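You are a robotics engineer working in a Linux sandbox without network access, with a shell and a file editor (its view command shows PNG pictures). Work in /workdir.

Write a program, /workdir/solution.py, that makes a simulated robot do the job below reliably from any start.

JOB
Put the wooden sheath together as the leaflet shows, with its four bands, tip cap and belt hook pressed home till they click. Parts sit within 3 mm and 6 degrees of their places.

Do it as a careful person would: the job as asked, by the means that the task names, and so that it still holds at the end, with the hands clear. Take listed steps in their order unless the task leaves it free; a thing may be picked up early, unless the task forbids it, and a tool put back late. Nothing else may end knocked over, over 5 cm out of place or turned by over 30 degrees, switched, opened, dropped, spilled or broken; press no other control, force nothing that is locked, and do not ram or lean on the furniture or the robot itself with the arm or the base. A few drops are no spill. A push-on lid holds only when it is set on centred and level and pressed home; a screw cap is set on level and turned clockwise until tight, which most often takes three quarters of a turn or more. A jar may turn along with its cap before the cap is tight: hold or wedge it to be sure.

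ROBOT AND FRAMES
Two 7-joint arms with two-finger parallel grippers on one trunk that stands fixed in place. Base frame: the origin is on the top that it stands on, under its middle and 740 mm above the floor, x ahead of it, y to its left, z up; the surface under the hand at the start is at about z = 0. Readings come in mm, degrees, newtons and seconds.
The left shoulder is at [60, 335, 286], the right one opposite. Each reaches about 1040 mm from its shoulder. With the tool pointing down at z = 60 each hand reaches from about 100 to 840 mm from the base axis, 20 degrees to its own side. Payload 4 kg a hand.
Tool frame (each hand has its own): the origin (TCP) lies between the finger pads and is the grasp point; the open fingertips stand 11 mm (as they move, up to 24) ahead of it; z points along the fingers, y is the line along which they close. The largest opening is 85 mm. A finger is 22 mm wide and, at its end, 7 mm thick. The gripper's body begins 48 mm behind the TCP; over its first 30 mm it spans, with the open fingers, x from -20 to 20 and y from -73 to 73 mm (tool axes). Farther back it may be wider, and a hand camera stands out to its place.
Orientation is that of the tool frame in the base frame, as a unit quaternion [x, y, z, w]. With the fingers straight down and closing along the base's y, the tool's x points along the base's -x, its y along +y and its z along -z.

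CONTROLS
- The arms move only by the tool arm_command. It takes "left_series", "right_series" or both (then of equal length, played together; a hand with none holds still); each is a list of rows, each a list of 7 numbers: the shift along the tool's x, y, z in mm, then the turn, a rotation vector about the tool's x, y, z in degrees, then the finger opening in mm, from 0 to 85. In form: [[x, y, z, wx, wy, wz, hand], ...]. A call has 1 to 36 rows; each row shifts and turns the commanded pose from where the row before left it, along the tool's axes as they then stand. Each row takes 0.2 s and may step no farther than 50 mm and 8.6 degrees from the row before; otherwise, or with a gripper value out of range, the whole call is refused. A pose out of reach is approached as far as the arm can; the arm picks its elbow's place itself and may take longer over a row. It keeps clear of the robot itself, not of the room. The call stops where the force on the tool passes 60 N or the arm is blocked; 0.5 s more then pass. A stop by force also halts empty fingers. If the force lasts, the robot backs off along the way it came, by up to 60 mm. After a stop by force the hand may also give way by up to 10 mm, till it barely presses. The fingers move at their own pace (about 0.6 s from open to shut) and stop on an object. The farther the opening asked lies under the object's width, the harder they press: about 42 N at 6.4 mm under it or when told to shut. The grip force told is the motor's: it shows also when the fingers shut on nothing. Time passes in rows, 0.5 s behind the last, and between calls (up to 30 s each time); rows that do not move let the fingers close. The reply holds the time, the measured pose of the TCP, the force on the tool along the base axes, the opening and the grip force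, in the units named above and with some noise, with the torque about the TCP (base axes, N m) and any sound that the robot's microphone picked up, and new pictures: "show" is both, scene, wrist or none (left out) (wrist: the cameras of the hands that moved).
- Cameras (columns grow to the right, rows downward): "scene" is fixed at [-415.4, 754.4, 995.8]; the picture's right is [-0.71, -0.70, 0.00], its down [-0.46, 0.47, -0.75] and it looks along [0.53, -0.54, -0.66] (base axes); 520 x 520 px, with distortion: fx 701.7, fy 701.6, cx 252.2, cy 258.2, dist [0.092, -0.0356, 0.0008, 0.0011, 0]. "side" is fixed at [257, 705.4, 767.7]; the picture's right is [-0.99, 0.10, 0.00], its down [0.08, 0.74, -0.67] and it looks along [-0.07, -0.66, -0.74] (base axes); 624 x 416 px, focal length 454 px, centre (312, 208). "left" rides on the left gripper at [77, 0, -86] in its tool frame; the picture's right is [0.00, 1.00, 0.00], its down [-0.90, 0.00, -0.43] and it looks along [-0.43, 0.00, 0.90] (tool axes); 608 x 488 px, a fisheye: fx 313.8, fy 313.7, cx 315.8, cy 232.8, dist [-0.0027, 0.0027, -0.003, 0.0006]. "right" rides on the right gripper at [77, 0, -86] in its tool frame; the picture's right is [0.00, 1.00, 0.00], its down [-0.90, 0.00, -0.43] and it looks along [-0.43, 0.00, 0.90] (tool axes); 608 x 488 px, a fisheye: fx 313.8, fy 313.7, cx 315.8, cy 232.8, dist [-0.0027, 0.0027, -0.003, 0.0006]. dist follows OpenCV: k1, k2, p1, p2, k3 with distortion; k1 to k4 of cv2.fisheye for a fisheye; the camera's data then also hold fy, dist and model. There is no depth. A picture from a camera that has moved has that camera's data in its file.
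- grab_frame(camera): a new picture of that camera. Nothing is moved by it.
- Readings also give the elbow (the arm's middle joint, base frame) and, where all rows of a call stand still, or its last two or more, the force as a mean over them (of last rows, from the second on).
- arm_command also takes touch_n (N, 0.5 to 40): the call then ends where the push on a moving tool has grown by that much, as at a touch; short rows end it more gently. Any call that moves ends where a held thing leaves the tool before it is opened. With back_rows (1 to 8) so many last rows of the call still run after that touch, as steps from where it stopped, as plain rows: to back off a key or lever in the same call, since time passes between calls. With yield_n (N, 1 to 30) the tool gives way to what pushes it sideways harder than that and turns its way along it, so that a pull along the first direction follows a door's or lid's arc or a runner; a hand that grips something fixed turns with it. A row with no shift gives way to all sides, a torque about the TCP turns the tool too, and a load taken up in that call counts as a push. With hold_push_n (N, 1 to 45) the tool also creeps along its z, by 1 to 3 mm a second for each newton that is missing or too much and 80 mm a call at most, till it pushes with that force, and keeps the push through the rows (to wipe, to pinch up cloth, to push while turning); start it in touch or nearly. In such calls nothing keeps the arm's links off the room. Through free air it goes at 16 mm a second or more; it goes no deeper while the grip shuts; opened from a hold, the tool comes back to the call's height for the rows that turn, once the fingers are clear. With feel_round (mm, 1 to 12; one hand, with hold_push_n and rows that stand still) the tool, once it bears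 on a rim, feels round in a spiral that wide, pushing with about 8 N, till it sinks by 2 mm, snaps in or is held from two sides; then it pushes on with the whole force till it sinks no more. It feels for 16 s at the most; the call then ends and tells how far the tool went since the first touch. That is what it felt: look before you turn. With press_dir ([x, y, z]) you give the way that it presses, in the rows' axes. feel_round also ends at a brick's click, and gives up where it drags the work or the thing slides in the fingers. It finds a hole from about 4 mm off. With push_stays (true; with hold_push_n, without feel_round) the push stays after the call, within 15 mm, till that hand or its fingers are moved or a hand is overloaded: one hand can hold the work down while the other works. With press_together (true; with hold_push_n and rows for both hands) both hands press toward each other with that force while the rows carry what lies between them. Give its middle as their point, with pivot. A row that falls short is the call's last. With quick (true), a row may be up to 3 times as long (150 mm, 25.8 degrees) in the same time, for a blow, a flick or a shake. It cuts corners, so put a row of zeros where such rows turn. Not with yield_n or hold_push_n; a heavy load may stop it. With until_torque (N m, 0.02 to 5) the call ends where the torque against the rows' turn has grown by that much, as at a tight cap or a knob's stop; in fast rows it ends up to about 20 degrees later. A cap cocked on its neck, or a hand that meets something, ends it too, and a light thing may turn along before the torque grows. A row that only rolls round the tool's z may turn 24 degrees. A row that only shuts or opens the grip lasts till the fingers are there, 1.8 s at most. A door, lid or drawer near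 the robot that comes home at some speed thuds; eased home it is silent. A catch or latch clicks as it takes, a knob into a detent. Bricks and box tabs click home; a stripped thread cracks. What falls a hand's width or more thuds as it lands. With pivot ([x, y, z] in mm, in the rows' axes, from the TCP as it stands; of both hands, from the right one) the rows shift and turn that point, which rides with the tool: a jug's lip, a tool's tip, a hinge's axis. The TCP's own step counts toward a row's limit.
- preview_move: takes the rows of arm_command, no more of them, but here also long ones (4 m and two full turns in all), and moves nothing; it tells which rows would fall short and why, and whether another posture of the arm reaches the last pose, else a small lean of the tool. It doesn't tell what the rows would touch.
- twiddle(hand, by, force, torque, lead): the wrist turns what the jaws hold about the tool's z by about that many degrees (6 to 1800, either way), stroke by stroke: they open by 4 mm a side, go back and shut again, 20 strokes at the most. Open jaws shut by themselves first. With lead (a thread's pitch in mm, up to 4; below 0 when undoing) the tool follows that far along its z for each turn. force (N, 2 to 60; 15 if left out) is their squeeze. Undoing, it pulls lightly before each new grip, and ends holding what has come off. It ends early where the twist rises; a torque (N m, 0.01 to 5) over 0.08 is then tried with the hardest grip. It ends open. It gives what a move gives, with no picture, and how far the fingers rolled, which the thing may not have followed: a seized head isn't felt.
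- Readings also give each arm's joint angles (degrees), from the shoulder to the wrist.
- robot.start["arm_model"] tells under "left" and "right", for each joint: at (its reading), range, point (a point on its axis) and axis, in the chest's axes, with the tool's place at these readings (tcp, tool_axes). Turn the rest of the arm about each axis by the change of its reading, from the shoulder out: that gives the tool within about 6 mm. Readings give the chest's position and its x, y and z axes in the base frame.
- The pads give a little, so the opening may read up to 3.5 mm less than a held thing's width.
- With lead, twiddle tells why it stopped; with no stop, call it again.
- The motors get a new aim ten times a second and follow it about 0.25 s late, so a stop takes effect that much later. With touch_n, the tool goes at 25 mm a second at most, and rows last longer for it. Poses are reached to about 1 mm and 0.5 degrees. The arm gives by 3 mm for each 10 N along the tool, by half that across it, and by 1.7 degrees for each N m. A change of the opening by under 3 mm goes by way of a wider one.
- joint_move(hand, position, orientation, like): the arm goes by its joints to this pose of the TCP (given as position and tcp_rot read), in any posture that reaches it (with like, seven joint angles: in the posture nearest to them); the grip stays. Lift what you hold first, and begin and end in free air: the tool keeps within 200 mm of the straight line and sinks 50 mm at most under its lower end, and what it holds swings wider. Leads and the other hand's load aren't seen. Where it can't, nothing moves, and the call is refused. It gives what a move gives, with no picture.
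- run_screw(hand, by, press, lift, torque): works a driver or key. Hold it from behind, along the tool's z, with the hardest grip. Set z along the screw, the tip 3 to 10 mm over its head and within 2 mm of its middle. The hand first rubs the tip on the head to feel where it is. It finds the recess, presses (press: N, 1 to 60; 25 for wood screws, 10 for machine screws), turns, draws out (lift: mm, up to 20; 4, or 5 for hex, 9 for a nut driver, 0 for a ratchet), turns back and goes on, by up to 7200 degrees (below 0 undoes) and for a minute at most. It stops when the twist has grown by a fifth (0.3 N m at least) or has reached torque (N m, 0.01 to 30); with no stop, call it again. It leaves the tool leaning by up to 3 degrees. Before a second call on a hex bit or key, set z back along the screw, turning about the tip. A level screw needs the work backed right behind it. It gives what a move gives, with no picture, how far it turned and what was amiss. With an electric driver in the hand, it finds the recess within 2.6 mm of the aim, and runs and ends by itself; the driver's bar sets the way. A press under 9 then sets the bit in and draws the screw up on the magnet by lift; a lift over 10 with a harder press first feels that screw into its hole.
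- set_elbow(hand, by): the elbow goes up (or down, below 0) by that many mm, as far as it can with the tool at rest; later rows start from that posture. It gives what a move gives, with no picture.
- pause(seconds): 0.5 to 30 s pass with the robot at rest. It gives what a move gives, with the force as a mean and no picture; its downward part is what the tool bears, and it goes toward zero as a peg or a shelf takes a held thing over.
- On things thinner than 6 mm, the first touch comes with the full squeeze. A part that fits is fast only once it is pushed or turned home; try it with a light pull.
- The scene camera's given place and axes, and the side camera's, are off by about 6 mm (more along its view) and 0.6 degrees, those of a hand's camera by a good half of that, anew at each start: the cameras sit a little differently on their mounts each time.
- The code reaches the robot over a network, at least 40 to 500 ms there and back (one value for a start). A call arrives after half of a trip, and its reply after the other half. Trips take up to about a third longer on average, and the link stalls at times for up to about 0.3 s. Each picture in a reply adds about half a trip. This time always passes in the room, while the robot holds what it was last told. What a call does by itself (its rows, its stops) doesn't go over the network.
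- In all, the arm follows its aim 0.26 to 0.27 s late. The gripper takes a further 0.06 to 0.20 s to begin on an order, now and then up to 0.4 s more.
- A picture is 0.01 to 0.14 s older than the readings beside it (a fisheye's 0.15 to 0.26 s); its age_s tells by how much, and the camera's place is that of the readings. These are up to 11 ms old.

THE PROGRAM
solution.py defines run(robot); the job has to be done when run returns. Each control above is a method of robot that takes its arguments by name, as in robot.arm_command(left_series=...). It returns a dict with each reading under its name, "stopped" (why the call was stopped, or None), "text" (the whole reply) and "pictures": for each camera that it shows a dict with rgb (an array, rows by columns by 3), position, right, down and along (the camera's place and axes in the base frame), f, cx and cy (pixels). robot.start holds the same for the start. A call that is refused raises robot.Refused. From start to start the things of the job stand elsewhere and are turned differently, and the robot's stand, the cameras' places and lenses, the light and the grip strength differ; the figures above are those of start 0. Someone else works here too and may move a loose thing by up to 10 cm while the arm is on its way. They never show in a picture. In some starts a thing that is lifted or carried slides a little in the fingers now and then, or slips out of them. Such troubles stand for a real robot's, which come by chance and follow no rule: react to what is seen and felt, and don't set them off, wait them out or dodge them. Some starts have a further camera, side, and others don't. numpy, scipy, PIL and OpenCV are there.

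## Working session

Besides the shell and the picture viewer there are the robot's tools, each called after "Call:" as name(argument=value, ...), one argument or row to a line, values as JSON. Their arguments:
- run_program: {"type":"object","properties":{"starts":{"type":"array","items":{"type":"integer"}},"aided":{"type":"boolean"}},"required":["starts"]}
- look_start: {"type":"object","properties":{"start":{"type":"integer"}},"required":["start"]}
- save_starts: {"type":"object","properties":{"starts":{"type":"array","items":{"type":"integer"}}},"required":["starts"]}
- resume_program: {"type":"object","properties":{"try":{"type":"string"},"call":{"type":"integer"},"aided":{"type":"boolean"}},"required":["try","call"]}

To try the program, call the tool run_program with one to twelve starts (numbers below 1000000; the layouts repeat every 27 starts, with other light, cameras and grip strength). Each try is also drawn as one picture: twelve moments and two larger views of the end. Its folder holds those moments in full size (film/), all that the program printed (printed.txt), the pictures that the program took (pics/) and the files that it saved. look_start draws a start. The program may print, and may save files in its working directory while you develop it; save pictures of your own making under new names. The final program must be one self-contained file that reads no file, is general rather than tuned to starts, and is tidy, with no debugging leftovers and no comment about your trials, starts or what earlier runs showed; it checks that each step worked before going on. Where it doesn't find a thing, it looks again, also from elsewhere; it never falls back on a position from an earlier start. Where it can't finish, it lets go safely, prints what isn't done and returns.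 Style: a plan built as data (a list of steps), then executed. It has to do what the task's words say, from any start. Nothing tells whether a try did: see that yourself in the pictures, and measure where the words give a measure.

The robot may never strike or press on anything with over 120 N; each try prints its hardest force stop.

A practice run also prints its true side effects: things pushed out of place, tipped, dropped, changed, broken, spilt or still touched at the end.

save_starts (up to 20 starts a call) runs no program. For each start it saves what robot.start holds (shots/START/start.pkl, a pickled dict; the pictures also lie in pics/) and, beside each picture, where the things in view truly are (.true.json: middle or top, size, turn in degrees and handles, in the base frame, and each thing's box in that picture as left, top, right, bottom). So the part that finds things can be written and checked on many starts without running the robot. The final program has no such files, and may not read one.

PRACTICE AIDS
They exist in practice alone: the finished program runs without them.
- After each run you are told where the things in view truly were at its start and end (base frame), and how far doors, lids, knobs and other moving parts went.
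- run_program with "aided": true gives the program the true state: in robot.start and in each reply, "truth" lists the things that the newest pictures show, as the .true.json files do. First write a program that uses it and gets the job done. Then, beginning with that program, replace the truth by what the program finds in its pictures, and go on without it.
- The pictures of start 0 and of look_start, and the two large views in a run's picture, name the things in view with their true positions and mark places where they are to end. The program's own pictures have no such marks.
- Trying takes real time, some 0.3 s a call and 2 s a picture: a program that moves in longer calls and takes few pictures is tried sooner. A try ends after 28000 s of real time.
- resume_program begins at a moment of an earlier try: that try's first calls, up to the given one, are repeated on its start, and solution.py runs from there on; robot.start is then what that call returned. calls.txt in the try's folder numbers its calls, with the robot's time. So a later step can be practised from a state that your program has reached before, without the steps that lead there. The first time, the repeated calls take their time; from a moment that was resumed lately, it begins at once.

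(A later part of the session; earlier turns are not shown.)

Call:
run_program(
  starts=[0,2,3,7,8,9,11,14,15,16,20,26],
  aided=true,
)

```text
start 0: the program ran to its end; ended at 1614 s after 1110 calls; force stops 0; side effects: none; picture: runs/033_start0/film.png
truly, at the start (base frame, mm): sheath back middle [226.0, 129.0, 6.0], turned -103.0 degrees; carved sheath front middle [353.0, 75.0, 9.0], turned -89.0 degrees; sheath peg middle [38.0, 203.0, 8.0], turned -44.0 degrees; sheath peg middle [145.0, 79.0, 8.0], turned -145.0 degrees; sheath peg middle [244.0, 305.0, 3.0], turned -151.0 degrees; sheath peg middle [215.0, 176.0, 19.0], turned 76.0 degrees; brass band middle [380.0, -199.0, 16.0], turned 70.0 degrees; brass band middle [229.0, -82.0, 15.0], turned -101.0 degrees; brass band middle [100.0, -129.0, 14.0], turned -100.0 degrees; brass band middle [269.0, -124.0, 13.0], turned -116.0 degrees; brass tip cap middle [188.0, -330.0, 12.0], turned 101.0 degrees; belt hook middle [436.0, 366.0, 14.0], turned 112.0 degrees; sheath leaflet middle [564.0, 93.0, 133.0], turned -81.0 degrees
truly, at the end (base frame, mm): sheath back middle [364.0, 79.0, 7.0], turned -167.0 degrees; carved sheath front middle [364.0, 79.0, 22.0], turned -88.0 degrees; brass band middle [354.0, 161.0, 16.0], turned 76.0 degrees; brass band middle [356.0, 100.0, 15.0], turned -90.0 degrees; brass band middle [234.0, -10.0, 14.0], turned 60.0 degrees; brass band middle [269.0, -124.0, 13.0], turned -116.0 degrees; brass tip cap middle [188.0, -330.0, 12.0], turned 101.0 degrees; belt hook middle [436.0, 366.0, 14.0], turned 112.0 degrees; sheath leaflet middle [564.0, 93.0, 133.0], turned -81.0 degrees
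put peg 4 in: no way was found to move the peg
slide band 2 on: the right hand found no free way
slide band 2 on: the right hand found no free way
slide band 3 on: the band 3 is not where it was
slide band 3 on: the right hand was stopped
slide band 3 on: the right hand found no free way
slide band 3 on the band 3 is not where it was ABORT
cpu 142 heard FAKE-band 1 snap@600

start 2: the program ran to its end; ended at 1660 s after 1164 calls; force stops 0; side effects: sh back is still touched; sh face is still touched; picture: runs/033_start2/film.png
truly, at the start (base frame, mm): sheath back middle [229.0, 141.0, 6.0], turned -103.0 degrees; carved sheath front middle [333.0, 79.0, 9.0], turned -91.0 degrees; sheath peg middle [230.0, 487.0, 8.0], turned -44.0 degrees; sheath peg middle [80.0, 160.0, 8.0], turned 35.0 degrees; sheath peg middle [279.0, 341.0, 8.0], turned -22.0 degrees; sheath peg middle [153.0, 118.0, 8.0], turned -122.0 degrees; brass band middle [346.0, -225.0, 16.0], turned 101.0 degrees; brass band middle [82.0, -99.0, 15.0], turned -71.0 degrees; brass band middle [163.0, -195.0, 14.0], turned -78.0 degrees; brass band middle [282.0, -124.0, 13.0], turned -109.0 degrees; brass tip cap middle [382.0, -315.0, 12.0], turned 89.0 degrees; belt hook middle [369.0, 294.0, 14.0], turned 134.0 degrees; sheath leaflet middle [535.0, -15.0, 133.0], turned -91.0 degrees
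truly, at the end (base frame, mm): sheath back middle [361.0, 120.0, 19.0], turned 92.0 degrees; carved sheath front middle [361.0, 120.0, 34.0], turned -90.0 degrees; brass band middle [354.0, 205.0, 34.0], turned 92.0 degrees; brass band middle [204.0, -38.0, 15.0], turned -26.0 degrees; brass band middle [163.0, -195.0, 14.0], turned 96.0 degrees; brass band middle [282.0, -124.0, 13.0], turned -109.0 degrees; brass tip cap middle [382.0, -315.0, 12.0], turned 89.0 degrees; belt hook middle [369.0, 295.0, 14.0], turned 134.0 degrees; sheath leaflet middle [535.0, -15.0, 133.0], turned -91.0 degrees
slide band 2 on: the left arm was stopped on its way
slide band 2 on: the band 2 is nowhere to be seen
slide band 2 on: the right arm was stopped on its way
slide band 2 on: the left hand found no free way
slide band 2 on: the left hand found no free way
slide band 2 on: the left hand found no free way
slide band 2 on the sheath met something on its way down ABORT
cpu 148 heard FAKE-band 1

start 3: the program ran to its end; ended at 1216 s after 770 calls; force stops 0; side effects: none; picture: runs/033_start3/film.png
truly, at the start (base frame, mm): sheath back middle [231.0, 85.0, 6.0], turned -106.0 degrees; carved sheath front middle [332.0, 62.0, 9.0], turned -92.0 degrees; sheath peg middle [357.0, 288.0, 8.0], turned -124.0 degrees; sheath peg middle [157.0, 240.0, 8.0], turned 22.0 degrees; sheath peg middle [223.0, 287.0, 8.0], turned 39.0 degrees; sheath peg middle [416.0, 189.0, 8.0], turned -178.0 degrees; brass band middle [349.0, -204.0, 16.0], turned 125.0 degrees; brass band middle [255.0, -166.0, 15.0], turned -81.0 degrees; brass band middle [149.0, -106.0, 14.0], turned -83.0 degrees; brass band middle [337.0, -137.0, 13.0], turned -133.0 degrees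; brass tip cap middle [154.0, -315.0, 12.0], turned 98.0 degrees; belt hook middle [142.0, 98.0, 14.0], turned -153.0 degrees; sheath leaflet middle [561.0, 133.0, 133.0], turned -95.0 degrees
truly, at the end (base frame, mm): sheath back middle [381.0, -23.0, 8.0], turned -6.0 degrees; carved sheath front middle [381.0, -23.0, 22.0], turned -90.0 degrees; brass band middle [373.0, 64.0, 16.0], turned -9.0 degrees; brass band middle [373.0, -1.0, 15.0], turned -174.0 degrees; brass band middle [373.0, -66.0, 14.0], turned -86.0 degrees; brass band middle [373.0, -126.0, 13.0], turned -177.0 degrees; brass tip cap middle [161.0, -324.0, 17.0], turned 115.0 degrees; belt hook middle [142.0, 98.0, 14.0], turned -153.0 degrees
slide band 2 on: the band 2 met something on its way down
slide tip cap on: the tip cap did not come up
slide tip cap on: the tip cap is not where it was
slide tip cap on: the tip cap is not where it was
slide tip cap on: the tip cap is not where it was
slide tip cap on: the tip cap is not where it was
slide tip cap on the tip cap is not where it was ABORT
cpu 115 heard snap@340 snap@441 snap@507 snap@553

start 7: the program ran to its end; ended at 1735 s after 1056 calls; force stops 0; side effects: none; picture: runs/033_start7/film.png
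truly, at the start (base frame, mm): sheath back middle [174.0, -82.0, 6.0], turned -106.0 degrees; carved sheath front middle [269.0, -122.0, 9.0], turned -90.0 degrees; sheath peg middle [251.0, 78.0, 8.0], turned 148.0 degrees; sheath peg middle [260.0, 241.0, 8.0], turned 22.0 degrees; sheath peg middle [334.0, 150.0, 8.0], turned -83.0 degrees; sheath peg middle [99.0, 24.0, 8.0], turned 18.0 degrees; brass band middle [194.0, -383.0, 16.0], turned 92.0 degrees; brass band middle [170.0, -334.0, 15.0], turned -94.0 degrees; brass band middle [126.0, -459.0, 14.0], turned -60.0 degrees; brass band middle [240.0, -338.0, 13.0], turned -138.0 degrees; brass tip cap middle [299.0, -494.0, 12.0], turned 47.0 degrees; belt hook middle [185.0, 295.0, 14.0], turned 37.0 degrees; sheath leaflet middle [482.0, -14.0, 133.0], turned -99.0 degrees
truly, at the end (base frame, mm): sheath back middle [321.0, 55.0, 7.0], turned -103.0 degrees; carved sheath front middle [321.0, 55.0, 22.0], turned 79.0 degrees; brass band middle [312.0, -32.0, 16.0], turned -100.0 degrees; brass band middle [324.0, 33.0, 15.0], turned -103.0 degrees; brass band middle [339.0, 102.0, 40.0], turned -102.0 degrees; brass band middle [286.0, -400.0, 13.0], turned -17.0 degrees; brass tip cap middle [299.0, -494.0, 12.0], turned 47.0 degrees; belt hook middle [185.0, 295.0, 14.0], turned 37.0 degrees; sheath leaflet middle [482.0, -14.0, 133.0], turned -99.0 degrees
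lay the front on the pegs: the front did not go in
slide band 3 on: the right arm was stopped on its way
slide band 3 on: the fingers hold 43 mm of the band 3, not 48
slide band 3 on: the band 3 is not where it was
press band 3 home: the band 3 met something on its way down
slide band 3 on: no place was found where both hands can work on the sheath
slide band 3 on no place was found where both hands can work on the sheath ABORT
cpu 106 heard FAKE-band 1 snap@630 pop@631 snap@667 pop@668 snap@704 thud@732

start 8: the program ran to its end; ended at 1628 s after 1084 calls; force stops 0; side effects: none; picture: runs/033_start8/film.png
truly, at the start (base frame, mm): sheath back middle [353.0, -66.0, 6.0], turned -14.0 degrees; carved sheath front middle [388.0, 35.0, 9.0], turned -2.0 degrees; sheath peg middle [193.0, 54.0, 8.0], turned 1.0 degrees; sheath peg middle [253.0, -163.0, 8.0], turned 171.0 degrees; sheath peg middle [161.0, -47.0, 8.0], turned 168.0 degrees; brass band middle [734.0, 76.0, 16.0], turned -139.0 degrees; brass band middle [643.0, -176.0, 15.0], turned 16.0 degrees; brass band middle [726.0, -206.0, 14.0], turned -3.0 degrees; brass band middle [619.0, 19.0, 13.0], turned -17.0 degrees; brass tip cap middle [836.0, 4.0, 12.0], turned 154.0 degrees; belt hook middle [57.0, -117.0, 14.0], turned 16.0 degrees; sheath leaflet middle [425.0, 251.0, 133.0], turned 16.0 degrees
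truly, at the end (base frame, mm): sheath back middle [480.0, -121.0, 7.0], turned 153.0 degrees; carved sheath front middle [480.0, -121.0, 22.0], turned 66.0 degrees; brass band middle [452.0, -203.0, 16.0], turned 132.0 degrees; brass band middle [478.0, -144.0, 15.0], turned 10.0 degrees; brass band middle [504.0, -84.0, 14.0], turned 99.0 degrees; brass band middle [528.0, -29.0, 13.0], turned -15.0 degrees; brass tip cap middle [554.0, 30.0, 12.0], turned 165.0 degrees; belt hook middle [439.0, -235.0, 37.0], turned 68.0 degrees; sheath leaflet middle [425.0, 251.0, 133.0], turned 16.0 degrees
slide band 3 on: the band 3 is not where it was
press tip cap home: the sheath is not where it was
press tip cap home: the sheath is not where it was
press tip cap home: the sheath is not where it was
The sheath is put together.
cpu 100 heard snap@429 pop@436 snap@482 snap@556 snap@648 snap@718 snap@998 snap@1075

start 9: the program ran to its end; ended at 1160 s after 738 calls; force stops 0; side effects: none; picture: runs/033_start9/film.png
truly, at the start (base frame, mm): sheath back middle [612.0, 138.0, 6.0], turned 145.0 degrees; carved sheath front middle [675.0, -45.0, 9.0], turned 171.0 degrees; sheath peg middle [728.0, 67.0, 3.0], turned 113.0 degrees; sheath peg middle [851.0, 142.0, 8.0], turned 92.0 degrees; sheath peg middle [725.0, 98.0, 19.0], turned -16.0 degrees; sheath peg middle [870.0, -111.0, 8.0], turned -124.0 degrees; brass band middle [259.0, -19.0, 16.0], turned -7.0 degrees; brass band middle [401.0, 49.0, 15.0], turned 162.0 degrees; brass band middle [264.0, 80.0, 14.0], turned -158.0 degrees; brass band middle [374.0, -81.0, 13.0], turned 145.0 degrees; brass tip cap middle [177.0, 141.0, 12.0], turned -14.0 degrees; belt hook middle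 [770.0, 276.0, 14.0], turned 2.0 degrees; sheath leaflet middle [614.0, -245.0, 133.0], turned 180.0 degrees
truly, at the end (base frame, mm): sheath back middle [524.0, 155.0, 7.0], turned 155.0 degrees; carved sheath front middle [524.0, 154.0, 22.0], turned 99.0 degrees; brass band middle [545.0, 71.0, 16.0], turned 124.0 degrees; brass band middle [535.0, 135.0, 15.0], turned 143.0 degrees; brass band middle [525.0, 199.0, 14.0], turned 33.0 degrees; brass band middle [515.0, 258.0, 13.0], turned 15.0 degrees; brass tip cap middle [505.0, 322.0, 13.0], turned 64.0 degrees; belt hook middle [550.0, 36.0, 37.0], turned 99.0 degrees; sheath leaflet middle [614.0, -245.0, 133.0], turned 180.0 degrees
put peg 4 in: no way was found to move the peg
The sheath is put together.
cpu 61 heard snap@453 snap@506 snap@562 snap@620 snap@695 snap@731

start 11: the program ran to its end; ended at 1064 s after 744 calls; force stops 0; side effects: none; picture: runs/033_start11/film.png
truly, at the start (base frame, mm): sheath back middle [360.0, -88.0, 6.0], turned -18.0 degrees; carved sheath front middle [385.0, 38.0, 9.0], turned -2.0 degrees; sheath peg middle [96.0, 65.0, 8.0], turned 170.0 degrees; sheath peg middle [205.0, -63.0, 19.0], turned 15.0 degrees; sheath peg middle [367.0, -181.0, 8.0], turned -95.0 degrees; sheath peg middle [358.0, -147.0, 8.0], turned 98.0 degrees; brass band middle [739.0, 43.0, 16.0], turned -159.0 degrees; brass band middle [581.0, -185.0, 15.0], turned -17.0 degrees; brass band middle [640.0, -208.0, 14.0], turned -24.0 degrees; brass band middle [587.0, -51.0, 13.0], turned -79.0 degrees; brass tip cap middle [774.0, -42.0, 12.0], turned 156.0 degrees; belt hook middle [350.0, -242.0, 14.0], turned -68.0 degrees; sheath leaflet middle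 [501.0, 223.0, 133.0], turned -8.0 degrees
truly, at the end (base frame, mm): sheath back middle [459.0, -151.0, 8.0], turned 3.0 degrees; carved sheath front middle [459.0, -150.0, 22.0], turned -91.0 degrees; sheath peg middle [474.0, -22.0, 14.0], turned 116.0 degrees; sheath peg middle [433.0, -21.0, 14.0], turned 26.0 degrees; brass band middle [452.0, -64.0, 16.0], turned 0.0 degrees; brass band middle [452.0, -129.0, 15.0], turned 177.0 degrees; brass band middle [451.0, -194.0, 14.0], turned 177.0 degrees; brass band middle [450.0, -254.0, 13.0], turned 179.0 degrees; brass tip cap middle [449.0, -319.0, 12.0], turned 62.0 degrees; belt hook middle [453.0, -30.0, 37.0], turned -91.0 degrees; sheath leaflet middle [501.0, 223.0, 133.0], turned -8.0 degrees
press tip cap home: the sheath has shifted
put the belt hook in: the sheath is not where it was
The sheath is put together.
cpu 66 heard snap@388 snap@436 snap@484 snap@536 snap@670 snap@736

start 14: the program ran to its end; ended at 571 s after 414 calls; force stops 0; side effects: none; picture: runs/033_start14/film.png
truly, at the start (base frame, mm): sheath back middle [656.0, 57.0, 6.0], turned 178.0 degrees; carved sheath front middle [582.0, -66.0, 9.0], turned 179.0 degrees; sheath peg middle [556.0, 170.0, 8.0], turned 132.0 degrees; sheath peg middle [663.0, 85.0, 19.0], turned -133.0 degrees; sheath peg middle [916.0, 201.0, 8.0], turned 106.0 degrees; sheath peg middle [890.0, 107.0, 8.0], turned 22.0 degrees; brass band middle [409.0, 58.0, 16.0], turned 25.0 degrees; brass band middle [365.0, 179.0, 15.0], turned -172.0 degrees; brass band middle [276.0, 39.0, 14.0], turned 151.0 degrees; brass band middle [361.0, -81.0, 13.0], turned 132.0 degrees; brass tip cap middle [156.0, 95.0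, 12.0], turned -28.0 degrees; belt hook middle [939.0, -61.0, 14.0], turned 131.0 degrees; sheath leaflet middle [577.0, -243.0, 133.0], turned 176.0 degrees
truly, at the end (base frame, mm): sheath back middle [656.0, 56.0, 6.0], turned 172.0 degrees; carved sheath front middle [582.0, -66.0, 9.0], turned 179.0 degrees; sheath peg middle [923.0, 106.0, 3.0], turned 89.0 degrees; brass band middle [409.0, 58.0, 16.0], turned 25.0 degrees; brass band middle [365.0, 179.0, 15.0], turned -172.0 degrees; brass band middle [276.0, 39.0, 14.0], turned 151.0 degrees; brass band middle [361.0, -81.0, 13.0], turned 132.0 degrees; brass tip cap middle [156.0, 95.0, 12.0], turned -28.0 degrees; belt hook middle [939.0, -61.0, 14.0], turned 131.0 degrees; sheath leaflet middle [577.0, -243.0, 133.0], turned 176.0 degrees
put peg 3 in: the peg did not come up
put peg 4 in: no way was found to move the peg
put peg 4 in: no way was found to move the peg
put peg 4 in: no way was found to move the peg
put peg 4 in: no way was found to move the peg
put peg 4 in: no way was found to move the peg
put peg 4 in no way was found to move the peg ABORT
cpu 86 heard

start 15: the program ran to its end; ended at 1477 s after 794 calls; force stops 0; side effects: none; picture: runs/033_start15/film.png
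truly, at the start (base frame, mm): sheath back middle [245.0, -7.0, 6.0], turned -102.0 degrees; carved sheath front middle [347.0, -89.0, 9.0], turned -92.0 degrees; sheath peg middle [139.0, 4.0, 8.0], turned -169.0 degrees; sheath peg middle [117.0, 269.0, 8.0], turned -90.0 degrees; sheath peg middle [410.0, -93.0, 8.0], turned 80.0 degrees; brass band middle [393.0, -383.0, 16.0], turned 130.0 degrees; brass band middle [191.0, -258.0, 15.0], turned -78.0 degrees; brass band middle [150.0, -383.0, 14.0], turned -109.0 degrees; brass band middle [261.0, -237.0, 13.0], turned -148.0 degrees; brass tip cap middle [137.0, -481.0, 12.0], turned 106.0 degrees; belt hook middle [60.0, 85.0, 14.0], turned -149.0 degrees; sheath leaflet middle [567.0, 13.0, 133.0], turned -80.0 degrees
truly, at the end (base frame, mm): sheath back middle [383.0, -6.0, 7.0], turned -17.0 degrees; carved sheath front middle [383.0, -6.0, 22.0], turned -90.0 degrees; brass band middle [375.0, 78.0, 16.0], turned -55.0 degrees; brass band middle [375.0, 16.0, 15.0], turned -70.0 degrees; brass band middle [375.0, -49.0, 14.0], turned -105.0 degrees; brass band middle [375.0, -109.0, 13.0], turned -171.0 degrees; brass tip cap middle [376.0, -174.0, 13.0], turned -99.0 degrees; belt hook middle [375.0, 115.0, 37.0], turned -90.0 degrees; sheath leaflet middle [567.0, 13.0, 133.0], turned -80.0 degrees
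lay the front on the pegs: the front did not go in
slide band 2 on: the band 2 did not come up
slide band 3 on: the band 3 is not where it was
The sheath is put together.
cpu 74 heard FAKE-band 1 snap@553 snap@640 snap@708 snap@754 snap@783

start 16: the program ran to its end; ended at 1740 s after 2744 calls; force stops 0; side effects: none; picture: runs/033_start16/film.png
truly, at the start (base frame, mm): sheath back middle [673.0, 76.0, 6.0], turned 166.0 degrees; carved sheath front middle [571.0, -46.0, 9.0], turned 175.0 degrees; sheath peg middle [943.0, 36.0, 8.0], turned 115.0 degrees; sheath peg middle [624.0, 84.0, 19.0], turned 176.0 degrees; sheath peg middle [714.0, 77.0, 19.0], turned -157.0 degrees; brass band middle [278.0, 5.0, 16.0], turned 36.0 degrees; brass band middle [343.0, 62.0, 15.0], turned 166.0 degrees; brass band middle [345.0, 166.0, 14.0], turned 149.0 degrees; brass band middle [348.0, -68.0, 13.0], turned 142.0 degrees; brass tip cap middle [191.0, 160.0, 12.0], turned -32.0 degrees; belt hook middle [608.0, 37.0, 14.0], turned 164.0 degrees; sheath leaflet middle [510.0, -237.0, 133.0], turned 177.0 degrees
truly, at the end (base frame, mm): sheath back middle [673.0, 76.0, 6.0], turned 163.0 degrees; carved sheath front middle [571.0, -46.0, 9.0], turned 175.0 degrees; sheath peg middle [943.0, 36.0, 8.0], turned 115.0 degrees; sheath peg middle [605.0, 68.0, 12.0], turned 116.0 degrees; sheath peg middle [803.0, 64.0, 12.0], turned 136.0 degrees; sheath peg middle [605.0, 98.0, 12.0], turned -67.0 degrees; brass band middle [278.0, 5.0, 16.0], turned 36.0 degrees; brass band middle [343.0, 62.0, 15.0], turned 166.0 degrees; brass band middle [345.0, 166.0, 14.0], turned 149.0 degrees; brass band middle [348.0, -68.0, 13.0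], turned 142.0 degrees; brass tip cap middle [191.0, 160.0, 12.0], turned -32.0 degrees; belt hook middle [608.0, 37.0, 14.0], turned 164.0 degrees
put peg 4 in: the peg is nowhere to be seen
put peg 4 in: the peg is nowhere to be seen
put peg 4 in: the peg is nowhere to be seen
put peg 4 in: the peg is nowhere to be seen
put peg 4 in: the peg is nowhere to be seen
put peg 4 in: the peg is nowhere to be seen
put peg 4 in the peg is nowhere to be seen ABORT
cpu 529 heard

start 20: the program ran to its end; ended at 1539 s after 1110 calls; force stops 0; side effects: sh tip is still touched; picture: runs/033_start20/film.png
truly, at the start (base frame, mm): sheath back middle [374.0, -73.0, 6.0], turned -12.0 degrees; carved sheath front middle [393.0, 24.0, 9.0], turned -2.0 degrees; sheath peg middle [371.0, -214.0, 8.0], turned -27.0 degrees; sheath peg middle [259.0, -100.0, 19.0], turned -155.0 degrees; sheath peg middle [159.0, -78.0, 8.0], turned 31.0 degrees; brass band middle [724.0, 114.0, 16.0], turned -161.0 degrees; brass band middle [642.0, -170.0, 15.0], turned -3.0 degrees; brass band middle [609.0, -74.0, 14.0], turned -26.0 degrees; brass band middle [674.0, -52.0, 13.0], turned -56.0 degrees; brass tip cap middle [768.0, -86.0, 12.0], turned 162.0 degrees; belt hook middle [146.0, -152.0, 14.0], turned -82.0 degrees; sheath leaflet middle [375.0, 221.0, 133.0], turned 9.0 degrees
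truly, at the end (base frame, mm): sheath back middle [482.0, -149.0, 7.0], turned 151.0 degrees; carved sheath front middle [482.0, -149.0, 22.0], turned 69.0 degrees; brass band middle [458.0, -232.0, 16.0], turned 149.0 degrees; brass band middle [481.0, -171.0, 15.0], turned -14.0 degrees; brass band middle [505.0, -111.0, 14.0], turned -15.0 degrees; brass band middle [526.0, -55.0, 13.0], turned -18.0 degrees; brass tip cap middle [674.0, -39.0, 18.0], turned -86.0 degrees; belt hook middle [146.0, -152.0, 14.0], turned -82.0 degrees; sheath leaflet middle [375.0, 221.0, 133.0], turned 9.0 degrees
lay the front on the pegs: the front did not come up
lay the front on the pegs: the front did not come up
slide band 2 on: the band 2 did not come up
slide tip cap on: the right arm was stopped on its way
slide tip cap on: the fingers hold 42 mm of the tip cap, not 35
slide tip cap on: the fingers hold 42 mm of the tip cap, not 35
slide tip cap on the fingers hold 42 mm of the tip cap, not 35 ABORT
cpu 117 heard snap@474 pop@476 snap@539 pop@543 snap@585 snap@675 snap@748 snap@816

start 26: the program ran to its end; ended at 1135 s after 767 calls; force stops 0; side effects: none; picture: runs/033_start26/film.png
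truly, at the start (base frame, mm): sheath back middle [626.0, 72.0, 6.0], turned 169.0 degrees; carved sheath front middle [558.0, -63.0, 9.0], turned -168.0 degrees; sheath peg middle [715.0, 220.0, 8.0], turned -117.0 degrees; sheath peg middle [650.0, 143.0, 8.0], turned 136.0 degrees; sheath peg middle [684.0, 101.0, 19.0], turned 130.0 degrees; sheath peg middle [666.0, 216.0, 8.0], turned 58.0 degrees; brass band middle [293.0, -21.0, 16.0], turned 10.0 degrees; brass band middle [334.0, 104.0, 15.0], turned -167.0 degrees; brass band middle [263.0, 153.0, 14.0], turned 162.0 degrees; brass band middle [330.0, 38.0, 13.0], turned 133.0 degrees; brass tip cap middle [291.0, -97.0, 12.0], turned -35.0 degrees; belt hook middle [811.0, -26.0, 14.0], turned -4.0 degrees; sheath leaflet middle [593.0, -270.0, 133.0], turned 179.0 degrees
truly, at the end (base frame, mm): sheath back middle [583.0, 70.0, 8.0], turned -179.0 degrees; carved sheath front middle [583.0, 70.0, 22.0], turned 89.0 degrees; sheath peg middle [606.0, 138.0, 14.0], turned 116.0 degrees; sheath peg middle [568.0, -59.0, 14.0], turned 45.0 degrees; sheath peg middle [576.0, 138.0, 14.0], turned 26.0 degrees; sheath peg middle [609.0, -59.0, 14.0], turned -28.0 degrees; brass band middle [589.0, -16.0, 16.0], turned -178.0 degrees; brass band middle [590.0, 49.0, 15.0], turned 179.0 degrees; brass band middle [591.0, 114.0, 14.0], turned 0.0 degrees; brass band middle [591.0, 174.0, 13.0], turned -2.0 degrees; brass tip cap middle [592.0, 239.0, 12.0], turned -12.0 degrees; belt hook middle [589.0, -51.0, 37.0], turned 89.0 degrees; sheath leaflet middle [593.0, -270.0, 133.0], turned 179.0 degrees
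The sheath is put together.
cpu 65 heard snap@396 pop@397 snap@437 snap@508 snap@591 snap@648 snap@705 snap@758
```

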